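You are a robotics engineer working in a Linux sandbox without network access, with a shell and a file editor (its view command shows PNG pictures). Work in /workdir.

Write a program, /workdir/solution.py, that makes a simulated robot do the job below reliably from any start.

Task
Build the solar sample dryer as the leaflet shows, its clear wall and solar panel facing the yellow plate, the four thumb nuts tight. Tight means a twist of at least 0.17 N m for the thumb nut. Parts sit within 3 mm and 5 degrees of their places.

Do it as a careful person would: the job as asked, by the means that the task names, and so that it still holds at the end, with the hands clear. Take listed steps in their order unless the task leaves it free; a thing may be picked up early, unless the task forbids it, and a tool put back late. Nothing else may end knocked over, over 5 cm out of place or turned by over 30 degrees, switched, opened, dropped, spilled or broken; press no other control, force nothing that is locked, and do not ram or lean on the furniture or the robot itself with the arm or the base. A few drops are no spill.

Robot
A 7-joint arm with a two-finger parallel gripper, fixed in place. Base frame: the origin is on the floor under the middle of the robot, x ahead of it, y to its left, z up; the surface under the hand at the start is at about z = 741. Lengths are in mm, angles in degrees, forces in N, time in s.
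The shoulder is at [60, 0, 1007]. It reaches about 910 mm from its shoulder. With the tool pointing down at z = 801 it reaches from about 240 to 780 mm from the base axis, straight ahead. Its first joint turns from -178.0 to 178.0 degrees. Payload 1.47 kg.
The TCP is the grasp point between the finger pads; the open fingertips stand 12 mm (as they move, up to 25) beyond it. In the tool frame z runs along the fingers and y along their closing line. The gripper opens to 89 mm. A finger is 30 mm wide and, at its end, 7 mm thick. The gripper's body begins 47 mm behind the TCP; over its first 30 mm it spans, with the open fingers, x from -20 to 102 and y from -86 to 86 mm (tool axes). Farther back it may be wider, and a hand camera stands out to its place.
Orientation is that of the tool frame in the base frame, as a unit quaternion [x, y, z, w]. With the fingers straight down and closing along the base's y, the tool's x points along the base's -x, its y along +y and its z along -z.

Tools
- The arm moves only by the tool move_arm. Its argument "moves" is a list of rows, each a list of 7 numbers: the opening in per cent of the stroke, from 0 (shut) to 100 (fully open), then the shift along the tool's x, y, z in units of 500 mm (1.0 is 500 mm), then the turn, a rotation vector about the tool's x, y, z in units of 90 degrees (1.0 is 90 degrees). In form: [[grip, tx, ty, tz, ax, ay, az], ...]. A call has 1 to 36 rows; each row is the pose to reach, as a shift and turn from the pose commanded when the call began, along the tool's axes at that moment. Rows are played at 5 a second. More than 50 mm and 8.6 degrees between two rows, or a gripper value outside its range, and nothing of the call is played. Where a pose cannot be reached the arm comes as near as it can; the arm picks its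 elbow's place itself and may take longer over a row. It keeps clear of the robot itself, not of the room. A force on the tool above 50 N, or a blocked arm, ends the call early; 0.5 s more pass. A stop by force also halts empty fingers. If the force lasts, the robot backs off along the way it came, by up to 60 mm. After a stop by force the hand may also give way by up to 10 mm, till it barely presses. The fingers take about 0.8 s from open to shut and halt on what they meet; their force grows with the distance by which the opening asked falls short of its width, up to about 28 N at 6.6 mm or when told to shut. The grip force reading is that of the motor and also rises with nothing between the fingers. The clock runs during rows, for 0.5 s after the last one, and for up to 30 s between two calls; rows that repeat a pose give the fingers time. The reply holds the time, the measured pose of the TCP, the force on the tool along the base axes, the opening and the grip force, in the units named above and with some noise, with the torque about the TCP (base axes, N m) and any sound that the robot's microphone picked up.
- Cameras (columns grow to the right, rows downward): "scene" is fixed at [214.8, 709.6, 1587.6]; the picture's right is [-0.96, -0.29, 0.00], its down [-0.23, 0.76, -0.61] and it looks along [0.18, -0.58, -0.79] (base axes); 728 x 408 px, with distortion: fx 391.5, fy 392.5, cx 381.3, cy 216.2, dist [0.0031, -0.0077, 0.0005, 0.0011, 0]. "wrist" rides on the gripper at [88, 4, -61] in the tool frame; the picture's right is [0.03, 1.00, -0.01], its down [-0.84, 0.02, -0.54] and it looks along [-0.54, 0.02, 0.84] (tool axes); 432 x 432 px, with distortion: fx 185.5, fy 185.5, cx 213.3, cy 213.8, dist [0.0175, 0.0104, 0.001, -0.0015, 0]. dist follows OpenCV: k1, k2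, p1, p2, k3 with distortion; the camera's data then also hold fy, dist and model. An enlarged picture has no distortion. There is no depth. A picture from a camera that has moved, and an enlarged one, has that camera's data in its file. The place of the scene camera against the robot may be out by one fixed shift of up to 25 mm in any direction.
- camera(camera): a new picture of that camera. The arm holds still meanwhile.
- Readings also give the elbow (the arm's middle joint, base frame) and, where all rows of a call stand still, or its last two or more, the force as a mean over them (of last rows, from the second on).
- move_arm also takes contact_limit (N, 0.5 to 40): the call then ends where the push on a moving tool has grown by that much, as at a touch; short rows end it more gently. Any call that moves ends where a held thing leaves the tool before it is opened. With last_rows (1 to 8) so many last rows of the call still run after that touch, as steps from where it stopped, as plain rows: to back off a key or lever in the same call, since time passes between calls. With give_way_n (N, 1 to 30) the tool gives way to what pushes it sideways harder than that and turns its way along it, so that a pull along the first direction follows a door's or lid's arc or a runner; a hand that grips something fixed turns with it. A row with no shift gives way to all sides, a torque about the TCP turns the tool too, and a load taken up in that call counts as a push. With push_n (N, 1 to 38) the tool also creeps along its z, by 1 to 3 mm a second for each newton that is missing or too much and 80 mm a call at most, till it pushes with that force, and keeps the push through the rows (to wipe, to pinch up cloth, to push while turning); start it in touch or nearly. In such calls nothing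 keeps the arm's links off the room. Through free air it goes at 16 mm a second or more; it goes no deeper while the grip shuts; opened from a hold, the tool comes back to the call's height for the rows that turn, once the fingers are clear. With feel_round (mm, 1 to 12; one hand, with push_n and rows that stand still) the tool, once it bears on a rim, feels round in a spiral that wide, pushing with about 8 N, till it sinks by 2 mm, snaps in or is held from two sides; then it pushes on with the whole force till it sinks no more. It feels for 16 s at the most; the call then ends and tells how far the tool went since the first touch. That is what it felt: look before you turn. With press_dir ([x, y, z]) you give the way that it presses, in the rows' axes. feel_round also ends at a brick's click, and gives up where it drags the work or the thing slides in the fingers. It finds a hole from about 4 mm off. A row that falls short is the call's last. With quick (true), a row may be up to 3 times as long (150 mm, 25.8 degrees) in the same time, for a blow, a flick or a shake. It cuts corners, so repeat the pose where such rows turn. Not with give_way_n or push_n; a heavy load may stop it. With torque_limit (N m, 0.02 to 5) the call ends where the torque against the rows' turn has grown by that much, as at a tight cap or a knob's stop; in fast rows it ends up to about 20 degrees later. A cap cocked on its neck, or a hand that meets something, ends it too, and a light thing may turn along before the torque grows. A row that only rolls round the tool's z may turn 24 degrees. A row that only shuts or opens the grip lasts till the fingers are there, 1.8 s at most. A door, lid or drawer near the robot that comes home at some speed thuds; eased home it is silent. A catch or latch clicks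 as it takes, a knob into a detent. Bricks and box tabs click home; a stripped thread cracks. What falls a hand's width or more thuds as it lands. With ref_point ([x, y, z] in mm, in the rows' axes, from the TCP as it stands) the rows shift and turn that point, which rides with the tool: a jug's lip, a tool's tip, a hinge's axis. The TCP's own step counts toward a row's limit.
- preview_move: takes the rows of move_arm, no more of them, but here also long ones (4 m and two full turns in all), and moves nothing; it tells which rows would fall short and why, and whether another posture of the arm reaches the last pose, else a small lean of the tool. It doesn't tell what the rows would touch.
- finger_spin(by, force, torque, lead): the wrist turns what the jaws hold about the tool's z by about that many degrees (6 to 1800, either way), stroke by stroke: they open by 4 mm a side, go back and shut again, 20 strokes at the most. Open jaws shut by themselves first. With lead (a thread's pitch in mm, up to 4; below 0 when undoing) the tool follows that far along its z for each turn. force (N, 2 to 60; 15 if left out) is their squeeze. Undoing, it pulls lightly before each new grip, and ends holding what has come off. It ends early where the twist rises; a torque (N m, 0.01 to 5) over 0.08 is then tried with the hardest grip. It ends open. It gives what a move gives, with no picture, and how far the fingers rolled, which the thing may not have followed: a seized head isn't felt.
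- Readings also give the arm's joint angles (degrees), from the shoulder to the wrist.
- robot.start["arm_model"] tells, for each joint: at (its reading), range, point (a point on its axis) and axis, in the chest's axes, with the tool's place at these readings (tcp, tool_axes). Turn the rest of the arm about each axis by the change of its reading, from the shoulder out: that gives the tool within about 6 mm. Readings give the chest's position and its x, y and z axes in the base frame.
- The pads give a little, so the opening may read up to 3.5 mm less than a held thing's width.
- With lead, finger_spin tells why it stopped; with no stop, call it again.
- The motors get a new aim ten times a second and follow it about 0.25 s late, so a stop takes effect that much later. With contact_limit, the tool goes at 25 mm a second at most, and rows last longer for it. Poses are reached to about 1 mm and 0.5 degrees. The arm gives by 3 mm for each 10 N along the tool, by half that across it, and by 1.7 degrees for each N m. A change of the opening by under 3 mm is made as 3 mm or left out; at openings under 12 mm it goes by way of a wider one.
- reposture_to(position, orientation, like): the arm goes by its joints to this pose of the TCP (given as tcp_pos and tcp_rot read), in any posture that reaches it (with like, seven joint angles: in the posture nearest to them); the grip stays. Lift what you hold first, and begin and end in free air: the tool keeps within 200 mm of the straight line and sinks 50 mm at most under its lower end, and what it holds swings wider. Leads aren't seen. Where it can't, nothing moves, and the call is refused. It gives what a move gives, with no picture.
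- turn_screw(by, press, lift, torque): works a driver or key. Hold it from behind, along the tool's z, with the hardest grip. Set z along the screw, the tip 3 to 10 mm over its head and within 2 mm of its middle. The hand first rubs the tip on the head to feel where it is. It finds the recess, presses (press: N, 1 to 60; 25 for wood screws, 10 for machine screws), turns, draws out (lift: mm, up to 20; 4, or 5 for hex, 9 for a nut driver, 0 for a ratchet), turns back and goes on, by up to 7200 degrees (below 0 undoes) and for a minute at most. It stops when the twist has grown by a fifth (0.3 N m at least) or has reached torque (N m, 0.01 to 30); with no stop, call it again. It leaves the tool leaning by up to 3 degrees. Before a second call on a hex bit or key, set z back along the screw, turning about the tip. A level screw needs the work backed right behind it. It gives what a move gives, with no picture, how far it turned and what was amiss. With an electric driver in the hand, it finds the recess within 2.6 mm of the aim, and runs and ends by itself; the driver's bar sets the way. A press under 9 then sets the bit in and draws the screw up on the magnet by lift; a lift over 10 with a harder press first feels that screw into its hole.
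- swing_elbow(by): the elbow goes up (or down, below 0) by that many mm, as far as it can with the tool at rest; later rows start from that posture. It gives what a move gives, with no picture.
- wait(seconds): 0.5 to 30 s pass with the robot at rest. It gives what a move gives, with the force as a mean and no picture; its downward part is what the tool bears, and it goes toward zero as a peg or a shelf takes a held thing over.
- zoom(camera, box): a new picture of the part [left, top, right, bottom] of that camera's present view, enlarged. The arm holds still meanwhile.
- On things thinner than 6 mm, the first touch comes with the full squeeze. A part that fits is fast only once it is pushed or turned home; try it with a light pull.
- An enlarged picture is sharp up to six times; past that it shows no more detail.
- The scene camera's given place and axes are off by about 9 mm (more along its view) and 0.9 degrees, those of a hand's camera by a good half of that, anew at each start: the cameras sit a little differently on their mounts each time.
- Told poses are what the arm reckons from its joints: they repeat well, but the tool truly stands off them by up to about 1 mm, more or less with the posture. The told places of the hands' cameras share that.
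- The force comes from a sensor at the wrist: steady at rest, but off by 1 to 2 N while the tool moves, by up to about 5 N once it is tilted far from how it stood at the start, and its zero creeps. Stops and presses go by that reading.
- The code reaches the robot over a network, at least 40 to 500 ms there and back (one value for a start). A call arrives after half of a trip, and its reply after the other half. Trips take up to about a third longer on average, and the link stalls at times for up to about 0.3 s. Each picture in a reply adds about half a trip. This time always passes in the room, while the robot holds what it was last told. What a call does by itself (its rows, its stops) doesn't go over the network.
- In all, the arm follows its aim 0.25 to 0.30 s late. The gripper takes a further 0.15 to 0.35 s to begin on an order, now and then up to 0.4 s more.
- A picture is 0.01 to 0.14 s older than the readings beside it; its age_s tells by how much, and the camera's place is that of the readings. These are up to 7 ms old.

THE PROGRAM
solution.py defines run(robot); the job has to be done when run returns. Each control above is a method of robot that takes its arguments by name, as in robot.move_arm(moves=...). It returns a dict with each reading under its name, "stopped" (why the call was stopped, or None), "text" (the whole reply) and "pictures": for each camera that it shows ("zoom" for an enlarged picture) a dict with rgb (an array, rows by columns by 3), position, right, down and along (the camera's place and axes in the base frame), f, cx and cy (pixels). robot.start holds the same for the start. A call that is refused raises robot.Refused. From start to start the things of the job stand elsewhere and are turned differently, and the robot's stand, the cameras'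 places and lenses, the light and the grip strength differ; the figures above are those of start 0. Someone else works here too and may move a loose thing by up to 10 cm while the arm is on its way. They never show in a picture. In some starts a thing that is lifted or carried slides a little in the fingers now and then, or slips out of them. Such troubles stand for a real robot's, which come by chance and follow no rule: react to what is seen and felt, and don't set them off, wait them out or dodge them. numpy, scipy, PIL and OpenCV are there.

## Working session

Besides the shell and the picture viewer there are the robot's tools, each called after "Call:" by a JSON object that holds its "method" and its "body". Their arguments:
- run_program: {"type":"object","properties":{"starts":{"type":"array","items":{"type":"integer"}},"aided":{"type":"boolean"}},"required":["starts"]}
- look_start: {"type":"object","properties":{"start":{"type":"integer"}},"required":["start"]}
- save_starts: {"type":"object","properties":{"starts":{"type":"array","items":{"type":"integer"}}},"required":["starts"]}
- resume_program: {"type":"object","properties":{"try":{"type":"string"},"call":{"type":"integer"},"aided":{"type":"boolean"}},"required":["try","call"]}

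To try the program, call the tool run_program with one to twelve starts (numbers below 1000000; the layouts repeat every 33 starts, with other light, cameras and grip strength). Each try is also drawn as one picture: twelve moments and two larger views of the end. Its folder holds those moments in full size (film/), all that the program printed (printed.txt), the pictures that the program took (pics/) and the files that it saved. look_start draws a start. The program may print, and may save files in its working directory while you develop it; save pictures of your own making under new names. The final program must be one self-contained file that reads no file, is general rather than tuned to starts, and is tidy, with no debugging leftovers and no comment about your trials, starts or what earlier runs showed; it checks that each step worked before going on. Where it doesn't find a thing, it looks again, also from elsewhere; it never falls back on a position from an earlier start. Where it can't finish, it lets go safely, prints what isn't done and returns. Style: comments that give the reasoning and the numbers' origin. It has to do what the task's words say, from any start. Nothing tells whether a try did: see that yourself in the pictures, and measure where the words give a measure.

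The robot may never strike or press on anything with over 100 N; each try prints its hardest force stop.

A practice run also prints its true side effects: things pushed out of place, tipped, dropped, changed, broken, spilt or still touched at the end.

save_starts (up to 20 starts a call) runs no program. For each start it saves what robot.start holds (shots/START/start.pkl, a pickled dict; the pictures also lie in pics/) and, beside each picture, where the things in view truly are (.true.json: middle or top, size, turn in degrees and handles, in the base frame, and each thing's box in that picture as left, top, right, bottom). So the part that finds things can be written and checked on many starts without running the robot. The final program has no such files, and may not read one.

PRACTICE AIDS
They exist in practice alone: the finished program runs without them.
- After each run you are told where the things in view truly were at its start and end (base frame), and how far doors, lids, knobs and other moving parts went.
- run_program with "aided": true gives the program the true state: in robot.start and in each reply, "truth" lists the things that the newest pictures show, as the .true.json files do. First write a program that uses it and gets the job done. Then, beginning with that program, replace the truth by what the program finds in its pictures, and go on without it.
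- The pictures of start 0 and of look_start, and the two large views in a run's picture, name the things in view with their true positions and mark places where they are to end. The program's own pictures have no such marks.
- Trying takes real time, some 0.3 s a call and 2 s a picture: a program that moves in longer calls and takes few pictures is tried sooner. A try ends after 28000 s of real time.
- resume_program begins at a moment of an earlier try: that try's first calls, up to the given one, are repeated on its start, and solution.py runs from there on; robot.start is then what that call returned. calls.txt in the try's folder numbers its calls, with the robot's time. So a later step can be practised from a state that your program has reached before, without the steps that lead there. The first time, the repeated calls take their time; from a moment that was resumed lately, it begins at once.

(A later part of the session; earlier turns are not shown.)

```bash
cd /workdir && cat src/f_world.py src/g_find.py
```

```text
# ---------------------------------------------------------------------------------------------
# What stands where
# ---------------------------------------------------------------------------------------------

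class Thing:
    def __init__(self, name, shape, pose):
        self.name, self.shape, self.pose = name, shape, pose

    @property
    def boxes(self):
        return placed(self.pose, self.shape.boxes)

    @property
    def skin(self):
        return apply(self.pose, self.shape.skin)

    @property
    def middle(self):
        return apply(self.pose, self.shape.middle)

    def off(self, pose):
        """How far, in mm and degrees, the thing is from lying as it would at that pose."""
        angle = min(gap(pose, self.pose @ s)[1] for s in symmetries(self.name, self.shape))
        return (np.linalg.norm(self.middle - apply(pose, self.shape.middle)),
                angle_between(pose[:3, 2], self.pose[:3, 2]) if self.name == "nut" else angle)


class Body:
    """What moves with the tool, in the tool's axes: the hand and perhaps a part."""

    def __init__(self, boxes):
        self.boxes, self.skin = boxes, skin(boxes, 16)
        self.corners = np.insert(skin(boxes, 1000), 3, 1, axis=1).T


class World:
    AMPLE = 30.0  # more room than this is never asked for

    def __init__(self):
        self.things, self.wanted = [], dict(KIT)
        self.set_sizes(0.96, ROUGH_BENCH)

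    def set_sizes(self, scale, bench):
        self.scale, self.bench, self.shapes = scale, bench, make_shapes(scale)

    def named(self, *names):
        return [thing for thing in self.things if thing.name in names]

    def besides(self, thing):
        return [other for other in self.things if other is not thing]

    def missing(self):
        return [name for name, count in self.wanted.items() if len(self.named(name)) < count]

    @property
    def dryer(self):
        """The base, with all that has been built on it."""
        return self.named("base")[0]

    def join(self, thing, seat):
        self.things.remove(thing)
        self.wanted[thing.name] -= 1
        self.dryer.shape = self.shapes["base"] = self.dryer.shape.joined(thing.shape, seat)

    def round_about(self, thing):
        """The boxes of the other things that are near enough to hide some of this one."""
        return [b for other in self.besides(thing)
                if np.linalg.norm(other.middle - thing.middle) < other.shape.radius + thing.shape.radius + 80
                for b in other.boxes]

    def room(self, body, pose, things):
        """The least distance of the body at that pose from the bench and those things."""
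        points = apply(pose, body.skin)
        room = min(self.AMPLE, points[:, 2].min() - self.bench)
        for thing in things:
            shape, local = thing.shape, apply(inv(thing.pose), points)
            near = local[(np.abs(local - shape.middle) < shape.size / 2 + max(room, 0) + 10).all(1)]
            if len(near):
                room = min(room, distances(near, shape.boxes).min(),
                           distances(apply(inv(pose) @ thing.pose, shape.skin), body.boxes).min())
        return room

    def floors(self):
        """The level faces that are wide enough to lie on, each as its middle and radius."""
        return [(self.bench * UP, np.inf)] + [
            (apply(frame, half * UP), np.hypot(*half[:2])) for thing in self.things if thing.name != "fan"
            for frame, half in thing.boxes if frame[2, 2] > 0.999 and min(half[:2]) > 20]

    def at_rest(self, thing):
        """The thing's pose made exact, if it lies level on a floor within what a fit can tell."""
        shape = thing.shape
        ups = np.array([(rest @ s)[2] for rest in rests(thing.name, shape) for s in symmetries(thing.name, shape)])
        angles = angle_between(ups[:, :3], thing.pose[2, :3])
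        up = ups[angles.argmin()]
        pose = thing.pose @ about(shape.middle, turn_onto(up[:3], thing.pose[2, :3]))
        above = min((pose[2, 3] - up[3] - middle[2] for middle, radius in self.floors()
                     if np.hypot(*(thing.middle - middle)[:2]) < radius), key=abs)
        if thing.name == "base" or (angles.min() < np.degrees(2 / shape.radius) and abs(above) < 2.5):
            return raised(pose, -above)
        return None

    def agreement(self, thing, views):
        return agreement(thing.shape, thing.pose, views, self.round_about(thing))

    def fit(self, thing, views, spread, reaches=(1.5, 1.0, 0.6, 0.4)):
        def place(x, _):
            return about(thing.middle, from_twist(x)) @ thing.pose

        x, _ = fit_edges(thing.shape, views, place, spread, self.round_about(thing), reaches)
        thing.pose = place(x, None)

    def refit(self, thing, views, reach=0.0, swing=0.0):
        """Fits a thing anew, searching `reach` mm and `swing` degrees round its pose."""
        if reach:
            step = max(1.0, reach / 12)
            shifts, turns = ticks(reach, step), ticks(swing, np.degrees(step / np.hypot(*thing.shape.size[:2] / 2)))
            poses = variations(thing.pose, shift(*thing.middle), shifts, shifts, [0], [0], [0], turns)
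            thing.pose = best_of(thing.shape, views, poses, thing.pose, self.round_about(thing), step)
        if thing.name not in ("base", "rack"):
            self.fit(thing, views, (3, 3, 2, 3, 3, 3), (2.5, 1.5, 1.0, 0.6))
        level = self.at_rest(thing)
        if level is not None:
            thing.pose = level
            self.fit(thing, views, (2, 2, 0.3, 0.05, 0.05, 2))
        return self.agreement(thing, views)
# ---------------------------------------------------------------------------------------------
# Finding things: each straight edge in a picture suggests poses, and the rest of the shape's
# edges vote on them
# ---------------------------------------------------------------------------------------------

class Sought:
    """A shape, prepared for trying many poses quickly."""

    LOOKS = unit([d for d in itertools.product(range(-2, 3), repeat=3) if max(map(abs, d)) == 2])

    def __init__(self, name, shape):
        self.shape, self.rests = shape, rests(name, shape)
        self.edges = shape.edges[np.random.default_rng(0).permutation(len(shape.edges))[:160]].astype(np.float32)
        self.shown = np.array([~hidden(self.edges[:, :3], shape.middle + 400 * look, shape.boxes)
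                               for look in self.LOOKS])
        self.symmetries = symmetries(name, shape)
        self.sides, covered = [], np.zeros((0, 2, 3))
        for side in [*shape.sides, *shape.sides[:, ::-1]]:
            telling = np.linalg.norm(side[1] - side[0]) > (25 if shape.radius > 58 else 5)
            if telling and not (np.abs(covered - side).max((1, 2)) < 0.5).any():
                self.sides.append(side)
                covered = np.r_[covered, [apply(s, side) for s in self.symmetries]]

    def votes(self, poses, views, count):
        """A rough score for each pose, from `count` of the edge points."""
        total, weight = np.zeros(len(poses)), np.full(len(poses), 0.2 * count)
        middles = poses[:, :3, :3] @ self.shape.middle + poses[:, :3, 3]
        for view in views:
            spare = self.shape.radius * view.f / 600
            near = np.flatnonzero((np.abs(view.project(middles) - view.size / 2) < view.size / 2 + spare).all(1))
            for some in np.array_split(near, len(near) // 3000 + 1) if len(near) else []:
                looks = np.einsum("nij,ni->nj", poses[some, :3, :3], view.eye - middles[some])
                seen = (inv(view.pose) @ poses[some]).astype(np.float32)
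                turns = seen[:, :3, :3].transpose(0, 2, 1)
                match, length = view.match(self.edges[:count, :3] @ turns + seen[:, None, :3, 3],
                                           self.edges[:count, 3:] @ turns, view.coarse_code)
                length = length * self.shown[(looks @ self.LOOKS.T).argmax(1), :count]
                total[some] += (match * length).sum(1)
                weight[some] += length.sum(1)
        return total / weight

    def best(self, poses, views, count, keep):
        return poses[np.argsort(-self.votes(poses, views, count))[:keep]]

    def resting_on(self, floor, view, strokes):
        """Poses, at rest on a floor of that height, that put a side of the shape on a stroke."""
        rays, poses = np.r_[strokes, strokes[:, ::-1]], [np.zeros((0, 4, 4))]
        rays = rays[(rays[..., 2] < -0.2).all(1)]
        for rest, side in itertools.product(self.rests, self.sides):
            a, b = apply(rest, side)
            if hidden(side.mean(0)[None], apply(inv(rest), [0, 0, 900]), self.shape.boxes)[0]:
                continue
            ends = view.eye + rays * ((floor + np.array([a[2], b[2]]) - view.eye[2]) / rays[..., 2])[..., None]
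            run = (ends[:, 1] - ends[:, 0]) * [1, 1, 0]
            full = np.hypot(*(b - a)[:2])
            short = full - np.linalg.norm(run, axis=1)
            # A piece of a level side will do, if it begins at the side's end.
            fits = (short > -2.5) & (short < (0.62 * full if abs(a[2] - b[2]) < 1 else 5))
            starts = ends[fits, 0] - unit(run[fits]) * np.minimum(short[fits, None] / 2, 1.2)
            yaws = heading(run[fits].T) - heading(b - a)
            poses.append(from_twists(starts, yaws[:, None] * UP) @ shift(*-a) @ rest)
        return np.concatenate(poses)

    def along(self, start, end):
        """Poses, at any slant, that put a side of the shape on this line in space."""
        poses = [np.zeros((0, 4, 4))]
        for (p, q), (a, b) in itertools.product([(start, end), (end, start)], self.sides):
            short = np.linalg.norm(b - a) - np.linalg.norm(q - p)
            if -3 < short < 0.62 * np.linalg.norm(b - a):
                way = unit(q - p)
                lever = np.linalg.norm(np.cross(self.edges[:, :3] - a, unit(b - a)), axis=1).max()
                rolls = np.arange(0, 360, np.clip(np.degrees(4 / lever), 2.5, 12))
                poses.append(from_twists(p - way * min(short / 2, 1.2), rolls[:, None] * way)
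                             @ turn_onto(b - a, way) @ shift(*-a))
        return np.concatenate(poses)

    def distinct(self, poses, count):
        """The first so many of the poses that differ by more than the shape's symmetries."""
        corners = self.shape.middle + CORNERS[[0, 3, 5, 6]] * self.shape.size / 2
        kept, marks = [], np.zeros((0, 4, 3))
        for pose in poses:
            if not (np.linalg.norm(marks - apply(pose, corners), axis=2).max(1) < 7).any():
                kept.append(pose)
                marks = np.r_[marks, [apply(pose @ s, corners) for s in self.symmetries]]
                if len(kept) == count:
                    break
        return kept


def lines_in_space(views, bench, known):
    """The ends of the straight edges that several pictures agree on, and that lie on none of the
    known boxes; the clearest first."""
    lines = [np.zeros((0, 2, 3))]
    for a, b in itertools.combinations(views, 2):
        if np.linalg.norm(a.eye - b.eye) > 260:
            continue
        # A stroke and its camera span a plane; the edge is where two such planes meet.
        planes_a, planes_b = (unit(np.cross(v.strokes[:, 0], v.strokes[:, 1])) for v in (a, b))
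        depths = (planes_b @ (b.eye - a.eye)) / (a.strokes @ planes_b.T + 1e-9)
        heights = a.eye[2] + a.strokes[..., 2:] * depths - bench
        i, j = np.nonzero(((heights > -4) & (heights < 220)).all(1) & (np.abs(planes_a @ planes_b.T) < 0.99))
        ends = a.eye + a.strokes[i] * depths[i, :, j][..., None]
        run = b.strokes[j, 1:] - b.strokes[j, :1]
        low, high = np.sort(dot(unit(ends - b.eye) - b.strokes[j, :1], run) / dot(run, run)).T
        lines.append(ends[np.minimum(high, 1) - np.maximum(low, 0) > 0.6 * (np.maximum(high, 1) - np.minimum(low, 0))])
    lines = np.concatenate(lines)[:30000]
    if not len(lines):
        return []
    runs = lines[:, 1:] - lines[:, :1]
    points, support = lines[:, :1] + np.linspace(0.05, 0.95, 9)[:, None] * runs, 0
    for view in views:
        match, length = view.match(apply(inv(view.pose), points), unit(runs) @ view.pose[:3, :3], view.coarse_code)
        support = support + ((match - 0.35) * (length > 0)).mean(1)
    return [lines[k] for k in np.argsort(-support * np.linalg.norm(runs[:, 0], axis=1)**0.3)[:2000]
            if np.median(distances(points[k], known)) > 2]


class Finder:
    FOUND = 0.28  # even a blurred, grainy camera matches a true pose better than this
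    EXPECTED = 0.2  # less will do where no wide search has had the chance to fit noise

    def __init__(self, world):
        self.world = world
        self.doubted = []  # things that a close look did not bear out
        self.let_go = None  # the part that last left the fingers, as it was then

    def homes(self, name):
        """Where the kit's stands would hold a part, with the play that they leave it."""
        world, stand, places = self.world, None, []
        if name.endswith("wall"):
            stand, places = "rack", [shift(x, y, RACK_FLOOR) @ turn(x=lean) for y, _ in RACK_SLOTS
                                     for x in (-2, 0, 2) for lean in ticks(6, 1.5)]
        elif name == "mast":
            stand, places = "holder", [shift(z=HOLDER_FLOOR)]
        elif name == "panel":
            stand, places = "holder", [shift(0, PEG_Y, PEG_TOP - PANEL_BORE) @ turn(z=a) for a in range(0, 360, 90)]
        poses = [thing.pose @ scaled(place, world.scale) for thing in world.named(stand) for place in places]
        poses = list(self.vacant(np.reshape(poses, (-1, 4, 4)), world.shapes[name]))
        if self.let_go and self.let_go.name == name:  # a rod, a groove or a socket may have guided its fall
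            falls = [raised(self.let_go.pose, -d) for d in np.arange(-4, self.let_go.skin[:, 2].min() - world.bench, 2)]
            poses += [pose for pose in falls if world.room(world.shapes[name], pose, world.things) < 1]
        return np.reshape(poses, (-1, 4, 4))

    def suggestions(self, sought, views, lines):
        """Poses that the pictures' strokes, and those lines in space, suggest; the best first."""
        poses = []
        for view, (middle, radius) in itertools.product(views, self.world.floors()):
            if radius == np.inf or view.shows(middle + 0.5 * radius * CORNERS).any():
                some = sought.resting_on(middle[2], view, view.strokes)
                poses.append(sought.best(some[np.hypot(*(some[:, :2, 3] - middle[:2]).T) < radius], [view], 60, 100))
        slanted = (some for line in lines if len(some := sought.along(*line)))
        poses += [sought.best(some, views, 60, 20) for some in itertools.islice(slanted, 100)]
        return self.vacant(sought.best(np.concatenate(poses), views, 160, 3000), sought.shape)[:800]

    def vacant(self, poses, shape):
        """The poses that don't put the shape's middle where a known thing is."""
        middles = poses[:, :3] @ np.r_[shape.middle, 1]
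        vacant = distances(middles, self.known_boxes()) > 1
        for thing in self.world.things:
            vacant &= np.linalg.norm(middles - thing.middle, axis=1) > 10
        return poses[vacant]

    def known_boxes(self):
        return [b for thing in self.world.things for b in thing.boxes]

    def find(self, name, views, count, lines):
        """Up to so many things of that name besides the known ones, each with its agreement."""
        shapes, at_home = self.world.shapes, []
        # A short wall would fit on a long one's edges and the other way round, so both are tried.
        for rival in (name, "black wall" if name == "louvred wall" else "louvred wall")[:1 + name.endswith("wall")]:
            sought = Sought(rival, shapes[rival])
            poses = sought.distinct(sought.best(self.homes(rival), views, 160, 120), 10)
            at_home += [Thing(rival, shapes[rival], pose) for pose in poses]
        found = [(thing, seen) for thing, seen in self.confirm(at_home, [], views) if thing.name == name]
        if len(found) < count or lines:
            sought = Sought(name, shapes[name])
            poses = sought.distinct(self.suggestions(sought, views, lines), 3 * count + 6)
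            found = self.confirm([thing for thing, _ in found], [Thing(name, shapes[name], p) for p in poses], views)
        if _S.get("verbose"): log("  cand", name, *["|" * (k == count) + "%.2f/%.1f" % s[:2] for k, (t, s) in enumerate(found[:count + 2])])  #DBG
        return found[:count]

    def confirm(self, at_home, astray, views):
        """Those of the guessed things that hold up when they are fitted; the surest first."""
        world, found = self.world, []
        for thing in at_home + astray:
            seen = world.refit(thing, self.showing(thing, views))
            doubts = sum(other.name == thing.name and max(other.off(thing.pose)) < 6 for other in self.doubted)
            if doubts < 3 and seen.sureness > (self.EXPECTED if thing in at_home else self.FOUND):
                # A thing rests on something, and doesn't pass through any but its stand.
                if thing in at_home or abs(world.room(thing.shape, thing.pose, world.things)) < 3.5:
                    found.append((thing, seen))
        # Of readings of the same edges, the one that explains most is the true one.
        kept = []
        for thing, seen in sorted(found, key=lambda pair: -pair[1].evidence):
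            if all(distances(thing.skin, other.boxes).min() > -1 for other, _ in kept):
                kept.append((thing, seen))
        return sorted(kept, key=lambda pair: -pair[1].sureness)

    def spot_base(self, view):
        """The base as one picture shows it, with its evidence. Its size isn't known yet, so its
        distance is left free."""
        world, best = self.world, (None, 0)
        sought = Sought("base", world.shapes["base"])
        poses = np.concatenate([sought.resting_on(ROUGH_BENCH + d, view, view.strokes) for d in ticks(48, 6)])
        strips = [[(x, y, DECK) for x in ticks(45, 3)] for y in (-82.5, -65)]  # on the plate, and beside it
        for pose, yaw in itertools.product(sought.distinct(sought.best(poses, [view], 160, 200), 4), (0, 180)):
            base = Thing("base", sought.shape, pose @ turn(z=yaw))
            world.fit(base, [view], (4, 4, 10, 1, 1, 2), (4, 3, 2, 1))
            seen = world.agreement(base, [view])
            plate, deck = (view.colours(apply(base.pose, np.multiply(s, world.scale))) + 20 for s in strips)
            if seen.match > self.FOUND and seen.evidence > best[1] and len(plate) and len(deck):
                red, _, blue = np.median(plate, 0) / np.median(deck, 0)
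                if red > 1.3 and red > 1.2 * blue:
                    best = base, seen.evidence
        return best

    @staticmethod
    def showing(thing, views):
        return [view for view in views if view.shows(thing.skin[::5]).any()]

    def take_stock(self, views, fallen=False):
        """Forgets things that are no longer in their places, and finds missing ones. With
        `fallen`, it also looks for things that lean on others."""
        world = self.world
        for thing in list(world.things):
            some = self.showing(thing, views)
            if thing.name != "leaflet" and world.agreement(thing, some).sights > 1.2:
                if world.refit(thing, some, 6, 5).match < self.FOUND:
                    log("forget", thing.name, thing.middle, np.array(world.agreement(thing, some)))  #DBG
                    world.things.remove(thing)
        unexplained, explained = views, 0
        for name in world.missing():
            for thing in world.things[explained:]:
                others = world.round_about(thing)
                unexplained = [view.without(thing.shape, thing.pose, others) for view in unexplained]
            explained = len(world.things)
            lines = lines_in_space(unexplained, world.bench, self.known_boxes()) if fallen else []
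            found = self.find(name, unexplained, world.wanted[name] - len(world.named(name)), lines)
            log("found", name, [(t.middle.round(), round(angle_between(t.pose[:3, 2], UP)), np.array(s[:2])) for t, s in found])  #DBG
            world.things += [thing for thing, _ in found]
        self.name_long_walls(views)

    def name_long_walls(self, views):
        """The black and the clear wall have one shape; the darker is the black one."""
        walls = self.world.named("black wall", "clear wall")
        tones = [np.concatenate([view.colours(wall.middle + 0.98 * (wall.skin - wall.middle),
                                              self.world.round_about(wall)) for view in views]) for wall in walls]
        if len(walls) == 2 and min(map(len, tones)) > 100:
            log("wall tones", [np.median(t) for t in tones])  #DBG
            darker = int(np.median(tones[1]) < np.median(tones[0]))
            walls[darker].name, walls[1 - darker].name = "black wall", "clear wall"
```

```bash
cd /workdir && cat src/h_plan.py
```

```text
# ---------------------------------------------------------------------------------------------
# Planning: which grasp takes a part to its seat, by way of which stops to grip it anew, and
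# which shove helps where no grasp will do
# ---------------------------------------------------------------------------------------------

class Grasp:
    """A tool pose in a part's axes. In `frame`, it closes across `width` along y, leans about
    that line, and has the pads' lowest point at `floor`."""

    def __init__(self, frame, width, floor, lean, cost=0):
        cos, sin = np.cos(np.radians(lean)), abs(np.sin(np.radians(lean)))
        # The point 10 mm behind the tips lies over the origin. The pads' corners have a radius of 4 mm.
        height = floor + 4 + 6 * cos + 11 * sin
        self.tool = frame @ pointing_down([0, 0, height], 0, lean) @ shift(z=10 - fingertip(width))
        self.width, self.cost = width, cost


# Down on the bench, the camera lets the hand lean by 35 degrees to one side and the cable box by
# 55 to the other: just enough for a quarter turn.
LEANS = (0, 10, -10, 20, -20, 28, -28, 35, -35, 45, -45, 55, -55)


def grasps_of(name, scale):
    over, flat, across = turn(y=90), turn(x=90), turn(z=90)
    end = (SHORT_WALL if name == "louvred wall" else LONG_WALL) / 2
    sites = {  # frame, width, floor, cost; the part's symmetries give the rest
        "post": [(shift(), 23.9, 67, 0), (shift(z=76) @ over, 23.9, -10, 1),
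                 (shift(z=90) @ over, 23.9, -3, 2), (shift(z=52) @ over, 23.9, -3, 2)],
        "wall": [(shift(), 3.9, 60, 0), (shift(end - 35), 3.9, 48, 1), (shift(end - 10), 3.9, 68, 2),
                 (shift(0, 0, 44) @ over, 3.9, end - 24, 2),
                 *[(shift(x, 0, 44) @ flat, WALL_HEIGHT, floor, cost)  # by its edges
                   for x in (0, end - 35, end - 12) for floor, cost in ((-7, 3), (-1.9, 4))]],
        "screen": [(shift(), 11.8, 12, 0), (across, 39.6, 12, 1),  # by its handle
                   (shift(77) @ across, 7.9, 14, 3), (shift(77, 0, 32) @ across @ over, 7.9, 30, 4),
                   (shift(y=48), 5.8, 4.5, 4)],  # by an end plate or a rail
        "roof": [(shift(), 52.2, 7.5, 0), (across, 52.2, 7.5, 0),  # by the fan's frame
                 (shift(y=MAST_Y), 20.9, 7.5, 4), (shift(y=MAST_Y) @ across, 20.9, 7.5, 4)],
        "nut": [(shift(), 24.4, 3.5, 0), (shift(z=16) @ over, 24.4, -10, 1),
                (shift(z=-3) @ over, 24.4, -15, 1)],
        "fan": [(shift(), 43.8, 16, 0),  # above the rim of the frame that it goes into
                (shift(z=19) @ over, 43.8, -2, 1), (shift(z=9) @ over, 43.8, -2, 1)],
        "mast": [(shift(), 12, 48, 0), (shift(z=62) @ over, 12, -5, 1), (shift(z=42) @ over, 12, -5, 2)],
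        "panel": [(PANEL_FACE, 55.9, -13, 0), *[(PANEL_FACE @ shift(x), 55.9, -8, 2) for x in (-38, 0, 38)],
                  (shift(z=8) @ across @ turn(y=-135), 19, -10, 3)],  # by its socket
    }[name.split()[-1]]
    return [Grasp(scaled(frame, scale) @ turn(z=yaw), width * scale, floor * scale, lean, cost)
            for frame, width, floor, cost in sites for yaw in (0, 180) for lean in LEANS]


# Where a part may be set down: its pose in the axes of a host (or of the world, with no host),
# and the heights above that pose at which it may meet a rim on the way down.
Place = namedtuple("Place", "host pose rims")
# tool: the grasp's pose on the part as it lies now. openings: to take it, and to let it go.
Carry = namedtuple("Carry", "tool width openings place")
# The thing goes through `poses`, touched from the side `back` of one of `points` (both in its own axes).
Shove = namedtuple("Shove", "poses points back cost path")


def effort(poses, rise):
    """What it costs to work at these tool poses, and to rise from them; infinite out of reach."""
    lean = angle_between(poses[..., :3, 2], -UP)
    costs, steep = np.full(lean.shape, np.inf), lean < 70
    worst = np.maximum(strain(poses[steep]), strain(raised(poses[steep], rise)))
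    roll = posture(poses[steep])[0][6]
    costs[steep] = np.where(worst < 0.97, worst**2 + (lean[steep] / 35)**2 + (roll / 200)**2, np.inf)
    return costs


class Planner:
    CARRY = 3.0  # the cost of each further pick, on the scale of effort()
    WRIST = Body([box(110, 110, 110)])

    def __init__(self, world, cameras):
        self.world, self.cameras, self.hands = world, cameras, {}
        # What lies between the things' feet is known to be bench.
        feet = np.concatenate([thing.skin for thing in world.things])
        self.ground = cv2.convexHull(feet[np.abs(feet[:, 2] - world.bench) < 8, :2].astype(np.float32))

    def hand(self, opening):
        if opening not in self.hands:
            self.hands[opening] = Body(self.cameras.hand(opening))
        return self.hands[opening]

    def inland(self, point):
        return cv2.pointPolygonTest(self.ground, (float(point[0]), float(point[1])), True)

    def where(self, place):
        return self.world.named(place.host)[0].pose @ place.pose if place.host else place.pose

    def crowding(self, pose, opening, things):
        """What it costs that the hand has little room. The fingertips may come down to a floor."""
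        room = min(self.world.room(self.hand(opening), raised(pose, 3), things),
                   self.world.room(self.WRIST, shift(*posture(pose)[1]), things))
        return (3 / room)**2 if room > 1.5 else np.inf

    def opening_for(self, pose, width, things):
        """The cost of opening the fingers round a part, and how far they open: less where it is tight."""
        for play, cost in ((15, 0), (6, 2)):
            opening = min(width + play, STROKE)
            cost += self.crowding(pose, opening, things)
            if cost < 3:
                break
        return cost, opening

    def grasps(self, thing):
        """The grasps that keep the thing clear of the hand's body, and their poses on each of its turns."""
        grasps = [g for g in grasps_of(thing.name, self.world.scale)
                  if distances(apply(inv(g.tool), thing.shape.skin), self.hand(STROKE).boxes[-6:]).min() > 4]
        return grasps, np.array([np.array(symmetries(thing.name, thing.shape)) @ g.tool for g in grasps])

    def rough_costs(self, grasps, poses, rise):
        """The costs (grasp, turn) of gripping at these poses, with only the bench in the way."""
        lows = np.array([(p[:, 2] @ self.hand(g.width).corners).min(1) for g, p in zip(grasps, poses)])
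        costs, clear = np.full(lows.shape, np.inf), lows > self.world.bench - 1.5
        costs[clear] = effort(poses[clear], rise)
        return costs + np.array([[grasp.cost / 2] for grasp in grasps])

    def free_spots(self, thing):
        """A few points of the bench, within easy reach, that have room for the thing."""
        spots = np.array([at_bearing(bearing, distance, self.world.bench)
                          for bearing in range(-80, 120, 4) for distance in range(400, 640, 30)])
        boxes = [b for other in self.world.besides(thing) for b in other.boxes]
        spare = np.minimum(distances(spots + 15 * UP, boxes), [2 * self.inland(spot) for spot in spots])
        merit = np.minimum(spare - thing.shape.radius, 70) - 0.04 * np.linalg.norm(spots - thing.middle, axis=1)
        for _ in range(4):
            yield (spot := spots[merit.argmax()])
            merit[np.linalg.norm(spots - spot, axis=1) < 90] = -np.inf

    def bench_places(self, thing, lies):
        """Free places to set the thing down, lying in each of those ways."""
        shape, others = thing.shape, self.world.besides(thing)
        poses = [shift(*spot) @ turn(z=yaw) @ shift(*-apply(lie, shape.middle)[:2]) @ lie
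                 for spot in self.free_spots(thing) for lie in lies for yaw in range(0, 360, 30)]
        return [Place(None, pose, [0]) for pose in poses if self.world.room(shape, raised(pose, 8), others) > 7]

    def rack_places(self, wall):
        """Free slots, in which a wall can stand as usual or on its end."""
        world, size, places = self.world, wall.shape.size, []
        on_end = shift(z=size[0] / 2) @ turn(y=90) @ shift(*-wall.shape.middle)
        for rack, (y, length) in itertools.product(world.named("rack"), RACK_SLOTS):
            slot = scaled(shift(0, y, RACK_FLOOR), world.scale)
            middle = apply(rack.pose @ slot, wall.shape.middle)
            if all(np.linalg.norm(other.middle - middle) > 20 for other in world.besides(wall)):
                places += [Place("rack", pose, [(RACK_TOP - RACK_FLOOR) * world.scale])
                           for pose in [slot @ on_end] + [slot] * int(length * world.scale > size[0])]
        return places

    def next_move(self, thing, seat):
        """What comes first on the thing's way to its seat: a Carry, a Shove or, failing both, None."""
        goals, shoves = [seat], self.shoves(thing)
        if thing.name == "panel" and thing.pose[2, 2] < -0.5:
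            # It lies on its face. Stood on its edge, and 10 degrees beyond, it sinks onto its socket.
            goals = self.bench_places(thing, [lying(thing.shape, turn(x=100)[:3, 2])])
        if goals and (move := self.route(thing, shoves, goals)):
            return move
        spot = next(self.free_spots(thing))
        shoves.sort(key=lambda shove: (shove.cost > self.CARRY, np.linalg.norm(shove.poses[-1][:3, 3] - spot)))
        return next((done for shove in shoves if (done := self.stroke(thing, shove))), None)

    def route(self, thing, shoves, goals):
        """The first move on the cheapest way to one of the goals, or None if there is no way.

        Places are the nodes of a graph, and a grasp that works at two of them links them. Room for
        the hand is slow to reckon, so it is checked only along the way that looks best so far.
        """
        others, turns = self.world.besides(thing), symmetries(thing.name, thing.shape)
        grasps, tools = self.grasps(thing)
        starts = [Place(None, pose, [0]) for pose in [thing.pose] + [shove.poses[-1] for shove in shoves]]
        places = starts + goals + self.bench_places(thing, rests(thing.name, thing.shape))
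        places += self.rack_places(thing) if thing.name.endswith("wall") else []
        # Over the bench, a part may be let go a few millimetres early, if the fingers touch first.
        poses = [[self.where(place) for place in places],
                 [raised(self.where(place), 0 if place.host else 5) for place in places]]
        costs = np.array([[self.rough_costs(grasps, pose @ tools, place.rims[0] + 25)
                           for pose, place in zip(some, places)] for some in poses])
        costs[1, :len(starts)] = np.inf
        outset = np.r_[0, [shove.cost for shove in shoves], np.full(len(places) - len(starts), np.inf)]
        openings = {}  # of the uses that have been checked: (take or put, place, grasp, turn)
        while True:
            (take, put), total, came = costs.min(3), outset, []
            for _ in range(4):  # at most so many carries
                held = total[:, None] + take
                arrived = held.min(0) + put + self.CARRY
                came.append((held.argmin(0), arrived.argmin(1)))
                total = np.minimum(outset, arrived.min(1))
            node, uses = len(starts) + total[len(starts):][:len(goals)].argmin(), []
            if total[node] == np.inf:
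                return None
            while node >= len(starts):
                sources, by = came.pop()
                g = by[node]
                uses = [(k, n, g, costs[k, n, g].argmin()) for k, n in enumerate((sources[g], node))] + uses
                node = sources[g]
            unchecked = set(uses) - set(openings)
            for use in unchecked:
                k, n, g, s = use
                cost, openings[use] = self.opening_for(poses[k][n] @ tools[g, s], grasps[g].width, others)
                costs[use] += cost
            if unchecked:
                continue
            log("plan", thing.name, [(int(n), int(g), round(costs[k, n, g, s], 1), to_polar(poses[k][n] @ tools[g, s]).round()) for k, n, g, s in uses])  #DBG
            if node == 0:
                (_, _, g, first), (_, n, _, second) = uses[:2]
                place = places[n]._replace(pose=places[n].pose @ turns[second] @ inv(turns[first]))
                return Carry(tools[g, first], grasps[g].width, [openings[use] for use in uses[:2]], place)
            if shove := self.stroke(thing, shoves[node - 1]):
                return shove
            outset[node] = np.inf

    def touch(self, thing, pose, point, orientation, back, clearance):
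        """The shut hand's pose with its tips drawn back from a point of the thing, which lies at
        `pose`, until they are that clear of it."""
        hand = shift(*apply(pose, point)) @ orientation @ shift(z=-fingertip(0))
        fingers = apply(inv(pose) @ hand, self.fingers)
        length = 200.0
        while length > 0 and (free := distances(fingers + length * back, thing.shape.boxes).min() - clearance) > 0.1:
            length -= free
        return shift(*pose[:3, :3] @ back * length) @ hand

    @cached_property
    def fingers(self):
        return skin(self.hand(0).boxes[:6], 4)

    def stroke(self, thing, shove):
        """The shove with the easiest path of the shut fingertips that does it, or None."""
        others, poses, back = self.world.besides(thing), shove.poses, shove.back
        bearing, way = bearing_of(thing.middle)[0], (poses[-1] - poses[0]) @ np.r_[shove.points[0], 1]
        turns = np.array([turn(z=side) @ turn(y=-lean) @ pointing_down([0, 0, 0], heading(way) - side + roll)
                          for lean in range(0, 60, 10) for side in bearing + np.arange(0, 360, 30 if lean else 360)
                          for roll in range(0, 360, 90)])
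        for point in shove.points:
            efforts = np.max([effort(shift(*apply(pose, point + 25 * back)) @ turns @ shift(z=-fingertip(0)), 40)
                              for pose in poses], 0)
            for k in np.argsort(efforts)[:np.isfinite(efforts).sum()]:
                path = [self.touch(thing, poses[0], point, turns[k], back, 5)]
                if np.isfinite(effort(path[0], 40) + self.crowding(path[0], 0, self.world.things)):
                    path += [self.touch(thing, pose, point, turns[k], back, -0.5) for pose in poses]
                    if all(np.isfinite(effort(pose, 0) + self.crowding(pose, 0, others)) for pose in path):
                        return shove._replace(path=np.array(path))
        return None

    def righting(self, panel):
        """A fingertip on the raised side of a tipped panel rolls it over the rim of its socket;
        from a tilt of 17 degrees on it falls upright by itself."""
        scale, tilt = self.world.scale, angle_between(panel.pose[:3, 2], UP)
        uphill = unit(panel.pose[2, :3] * [1, 1, 0])
        rim, axis = apply(panel.pose, -9.5 * scale * uphill), unit(np.cross(panel.pose[:3, 2], UP))
        point = scale * apply(PANEL_FACE, np.clip(60 * uphill, [-45, -20, 0], [45, 20, 0])) - 3 * UP
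        poses = [about(rim, turn(*axis * angle)) @ panel.pose for angle in np.linspace(0, tilt - 8, 16)]
        return Shove(poses, [point], PANEL_FACE[:3, 2], self.CARRY, None)

    def shoves(self, thing):
        """The ways to slide or swing a thing that keep it on the bench and off the others."""
        world, others, shoves = self.world, self.world.besides(thing), []
        if thing.name == "panel" and 20 < angle_between(thing.pose[:3, 2], UP) < 90:
            shoves.append(self.righting(thing))
        long_side = max(thing.pose[:3, :3].T * thing.shape.size[:, None] * [1, 1, 0], key=np.linalg.norm)
        slides = [(np.r_[apply(turn(z=angle), distance * unit(long_side)), 0, 0, 0], 0, distance / 50)
                  for angle in range(0, 360, 30) for distance in (35, 80)]
        swings = [(np.r_[0, 0, 0, 0, 0, angle], lever, abs(angle) / 60)
                  for angle in (-60, -35, 35, 60) for lever in (-0.4, 0.4) if thing.shape.radius > 35]
        if thing.name == "panel" and thing.pose[2, 2] > 0.98:
            slides = []  # it would topple off its socket
        low, high = thing.skin[:, 2].min(), thing.skin[:, 2].max()
        levels = [low + 18] if not slides else np.arange(low + 1.2, high - 2, max(5, (high - low) / 5))
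        for twist, lever, cost in slides + swings:
            poses = [about(thing.middle, from_twist(twist * k)) @ thing.pose for k in np.linspace(0, 1, 7)]
            rooms = [world.room(thing.shape, raised(pose, 4), others) for pose in poses]
            inland = self.inland(apply(poses[-1], thing.shape.middle))
            if min(rooms) > min(rooms[0], 3) - 1 and inland > min(self.inland(thing.middle) - 1, 20):
                points = apply(inv(thing.pose), [[*(thing.middle + lever * long_side)[:2], z] for z in levels])
                back = unit(points[0] - apply(inv(poses[0]) @ poses[1], points[0]))
                shoves.append(Shove(poses, points, back, 2 * self.CARRY + cost, None))
        return shoves
```

```bash
cd /workdir && cat src/i_look.py
```

```text
# ---------------------------------------------------------------------------------------------
# Getting about and looking round
# ---------------------------------------------------------------------------------------------

class Scout:
    def __init__(self, robot):
        self.robot = robot
        self.arm = Arm(robot)
        self.cameras = Cameras(robot, self.arm)
        self.world = World()
        self.finder = Finder(self.world)
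        self.eyes = ["wrist"]  # the cameras that are calibrated
        self.held, self.hold, self.held_width = None, None, 0.0  # hold: the part's pose on the tool
        _S["job"] = self; note_truth(robot.start)  #DBG

    def move(self, poses, **options):
        """Plays poses like Arm.play, and raises Trouble if the held part has gone."""
        arrived = self.arm.play(poses, **options)
        if self.held and ("left the tool" in (self.arm.reply["stopped"] or "")
                          or self.arm.width < 0.4 * self.held_width):
            part = self.part_with()
            self.world.things.remove(part)
            raise Trouble(f"the {part.name} slipped out", part.middle)
        return arrived

    def part_with(self):
        part, self.held = self.held, None
        part.pose = self.arm.pose @ self.hold
        self.finder.let_go = copy.copy(part)
        return part

    def rooms(self, poses):
        """The room round the hand, and what it holds, at each of these poses."""
        boxes = self.cameras.hand(max(self.arm.width, self.arm.opening))
        body = Body(boxes + (placed(self.hold, self.held.shape.boxes) if self.held else []))
        return (self.world.room(body, pose, self.world.besides(self.held)) for pose in poses)

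    def travel(self, goal):
        """Rises as far as needed, sweeps round the robot and comes down on the goal."""
        start = self.arm.aim
        for height in min(start[2, 3], goal[2, 3]) + np.arange(0, 400, 25):
            up, down = ([end] + [eased(end, h) for h in np.arange(height, end[2, 3], -35)[::-1]]
                        for end in (start, goal))
            way = round_robot(up[-1], down[-1])
            if all(room > 20 for room in self.rooms(up[-1:] + way)):
                break
        sabotage(self, up[1:] + way + down[::-1] + [goal])  #DBG
        if not self.move(up[1:] + way + down[::-1] + [goal]):
            raise Trouble("the arm did not get where it was sent", self.arm.pose[:3, 3])
        if max(np.divide(gap(goal, self.arm.pose), (3, 1))) > 1: log("travel off", np.array(gap(goal, self.arm.pose)), self.arm.joints, posture(goal)[0])  #DBG

    def hover(self, pose, least):
        """Travels to the lowest free place that lies at least so far over a pose."""
        poses = [eased(raised(withdrawn(pose, 25), -25), pose[2, 3] + h) for h in range(least, 300, 12)]
        self.travel(next((p for p, room in zip(poses, self.rooms(poses)) if room > 12), poses[-1]))

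    def place_camera(self, point, yaw, lean):
        """The tool pose that puts the hand's camera at that point."""
        pose = pointing_down([0, 0, 0], yaw, lean)
        return shift(*point - apply(pose, self.cameras.mount[:3, 3])) @ pose

    def vantage(self, eye, target):
        """An easy tool pose with the camera at `eye`, in which the hand hides little round the target."""
        ring, hand = target + 90 * CORNERS * [1, 1, 0.3], self.cameras.hand(STROKE)

        def cost(pose):
            seen = apply(inv(pose @ self.cameras.mount), ring)
            lost = (np.abs(seen[:, :2]).max(1) > seen[:, 2]) | hidden(ring, eye, placed(pose, hand))
            return (lost.mean() + strain(pose)**4 + angle_between(seen.mean(0), UP) / 200
                    + np.abs(posture(pose)[0][[4, 6]]) @ [1 / 150, 1 / 400])

        return min((self.place_camera(eye, bearing_of(eye)[0] + roll, lean)
                    for roll in ticks(90, 30) for lean in range(0, 50, 8)), key=cost)

    def raise_elbow(self, aloft=False):
        """The arm picks its elbow's place itself. Once that has wandered, reach can't be foretold."""
        if abs(self.arm.joints[2]) > 25 or abs(self.arm.joints[4]) > 125:
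            log("reposture", self.arm.joints)  #DBG
            bearing = to_polar(self.arm.aim)[0]
            high = self.place_camera(at_bearing(bearing, 500, self.world.bench + 420), bearing, 23)
            if self.world.things and not aloft:
                with suppress(Trouble):  # with its elbow astray, the arm may fall a little short
                    self.travel(high)
            self.arm.reposture(high)

    def sweep(self, bearings, distance, height, lean, margin):
        """Pictures of the bench from an arc round the robot."""
        views = []
        for bearing in bearings:
            self.raise_elbow(aloft=bool(views))
            self.travel(self.place_camera(at_bearing(bearing, distance, self.world.bench + height), bearing, lean))
            views.append(self.cameras.view("wrist", at_bearing(bearing, distance, self.world.bench), margin))
            views[-1].doubt = 0.5  # the arm's own error changes along the arc
        return views

    def survey(self, fallen=False):
        """Takes stock of all that lies within reach."""
        self.arm.opening = STROKE
        views = (self.sweep(np.linspace(105, -75, 10), 400, 410, -5, 205)
                 + self.sweep(np.linspace(-75, 105, 15), 660, 450, 23, 245))
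        keep("survey", self, views)  #DBG
        self.finder.take_stock(views, fallen)

    def look_round(self, point):
        """Takes stock within 190 mm of a place, from its four sides and from above."""
        self.arm.opening = STROKE
        target, (bearing, distance), views = np.r_[point[:2], self.world.bench + 40], bearing_of(point), []
        for aside, out in ((-85, -70), (-85, 70), (0, 0), (85, 70), (85, -70)):
            eye = at_bearing(bearing + np.degrees(aside / max(distance, 300)), np.clip(distance, 310, 650) + out,
                             self.world.bench + 365)
            self.raise_elbow()
            self.hover(raised(self.vantage(eye, target), -30), 30)
            views.append(self.cameras.view("wrist", target, 175))
            views[-1].doubt = 0.3
        views += [self.cameras.view(camera, target, 150) for camera in self.eyes[1:]]
        keep("round", self, views)  #DBG
        self.finder.take_stock(views, fallen=True)
        show("round", views[2::3], self.world.things)  #DBG

    def search(self, names):
        """Looks in ever more places until nothing of those names is missing."""
        sides = [lambda x=x, y=y: self.world.named("base") and self.look_round(apply(self.world.dryer.pose, [x, y, 0]))
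                 for x, y in ((170, 0), (0, 150), (-170, 0), (0, -150))]  # the dryer hides what lies beside it
        looks = [lambda: self.survey(fallen=True), *sides]
        while missing := [name for name in names if name in self.world.missing()]:
            if not looks:
                raise Hopeless(f"the {missing[0]} was not found")
            looks.pop(0)()

    def calibrate_hand_camera(self):
        """Finds the base, and from several sides of it the camera's true seat on the hand, the
        kit's scale and the bench's height."""
        world = self.world
        views = self.sweep(range(90, -61, -30), 500, 440, 23, 330)
        spotted = [(*self.finder.spot_base(view), view) for view in views]
        base, _, view = max(spotted, key=lambda entry: entry[1])
        if base is None:
            raise Trouble("the base was not found")
        ray = base.pose[:3, 3] - view.eye
        rough = shift(*view.eye + ray * (ROUGH_BENCH - view.eye[2]) / ray[2]) @ turn(z=heading(base.pose[:3, 0]))
        views, sightings = [], []
        for side, lean, out, height in ((0, 25, 0, 360), (-80, 20, 0, 350), (-130, 0, 90, 320), (0, 0, 70, 320),
                                        (0, 20, -90, 350), (80, 20, 0, 350), (130, 0, 90, 320), (30, 25, 0, 450)):
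            yaw = bearing_of(rough[:3, 3])[0] + side
            self.travel(self.place_camera(rough[:3, 3] + apply(turn(z=yaw), [out, 0, height]), yaw, lean))
            views.append(self.cameras.view("wrist", apply(rough, base.shape.skin), 25))
            views[-1].doubt = 0.3
            sightings.append(self.finder.spot_base(views[-1])[0])
        pairs = [(view, seen.pose) for view, seen in zip(views, sightings) if seen and max(gap(rough, seen.pose)) < 60]
        if len(pairs) < 4:
            raise Trouble("the base was not seen from enough sides")

        def place(x, view):
            """x: the camera's error (six numbers), the base's shift and turn, and its growth."""
            return (view.pose @ inv(from_twist(x[:6])) @ inv(view.pose)
                    @ rough @ shift(*x[6:9]) @ turn(z=x[9]) @ np.diag([1 + x[10]] * 3 + [1]))

        def misses(x):
            corners = CORNERS * [85, 65, 20] + 40 * UP
            return np.r_[np.ravel([view.project(apply(place(x, view), corners)) - view.project(apply(pose, corners))
                                   for view, pose in pairs]), x / spread]

        spread = np.array([6, 6, 9, 0.6, 0.6, 0.6, 15, 15, 10, 5, 0.04])
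        first = least_squares(misses, np.zeros(11), loss="soft_l1", x_scale=spread).x
        x, share = fit_edges(base.shape, views, lambda x, view: place(first + x, view), spread, [], (2.5, 1.5, 1, 0.6, 0.4))
        x += first
        log("cal", x, share, len(pairs), [round(s[1]) for s in spotted])  #DBG
        if share < 0.3:
            raise Trouble("the pictures of the base do not agree")
        pose = rough @ shift(*x[6:9]) @ turn(z=x[9])
        self.cameras.correction["wrist"] = from_twist(x[:6])
        world.set_sizes(world.scale * (1 + x[10]), pose[2, 3])
        world.things = [Thing("base", world.shapes["base"], pose)]

    def calibrate_scene_camera(self):
        """Corrects the scene camera's pose until it sees things where the hand's camera does."""
        world, cameras = self.world, self.cameras
        base, marks = world.dryer, world.named("rack", "roof", "screen", "holder", "post")
        everything = base.shape
        for thing in marks:
            everything = everything.joined(thing.shape, inv(base.pose) @ thing.pose)
        others = [b for thing in world.besides(base) if thing not in marks for b in thing.boxes]

        def correct(shape, views, start, spread, hiding):
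            frame = shift(*start[:3, 3] - views[0].eye) @ views[0].pose
            for view in views:
                view.doubt = 0.01 if view is views[0] else 0.7
            x, share = fit_edges(shape, views, lambda x, _: frame @ from_twist(x) @ inv(frame) @ start, spread,
                                 hiding, (4, 3, 2, 1.5, 1, 0.6))
            seen = frame @ from_twist(x) @ inv(frame) @ start
            cameras.correction["scene"] = (cameras.correction["scene"] @ inv(views[0].pose)
                                           @ base.pose @ inv(seen) @ views[0].pose)
            log("scene", x, share)  #DBG
            return share > 0.25

        bearing = bearing_of(base.middle)[0]
        away = np.sign(wrap(bearing - bearing_of(cameras.lenses["scene"]["position"])[0]))
        for aside in (60, -60, 100):  # places for the arm, to be out of the picture
            cameras.correction["scene"] = np.eye(4)
            self.travel(from_polar([np.clip(bearing + away * aside, -90, 115), 440, world.bench + 340, 0, 0, 0]))
            view = cameras.view("scene", base.skin, 55)
            poses = variations(base.pose, view.pose, ticks(60, 2), ticks(60, 2), ticks(25, 25), [0], [0], [0])
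            start = best_of(base.shape, [view], poses, base.pose, world.round_about(base), 2)
            if correct(base.shape, [view], start, (5, 5, 15, 1, 1, 1), world.round_about(base)):
                views = [cameras.view("scene", thing.skin, 20) for thing in [base] + world.named("rack", "roof", "screen")]
                if correct(everything, views, base.pose, (1, 1, 5, 0.4, 0.4, 0.2), others):
                    self.eyes.append("scene")
                    return
```

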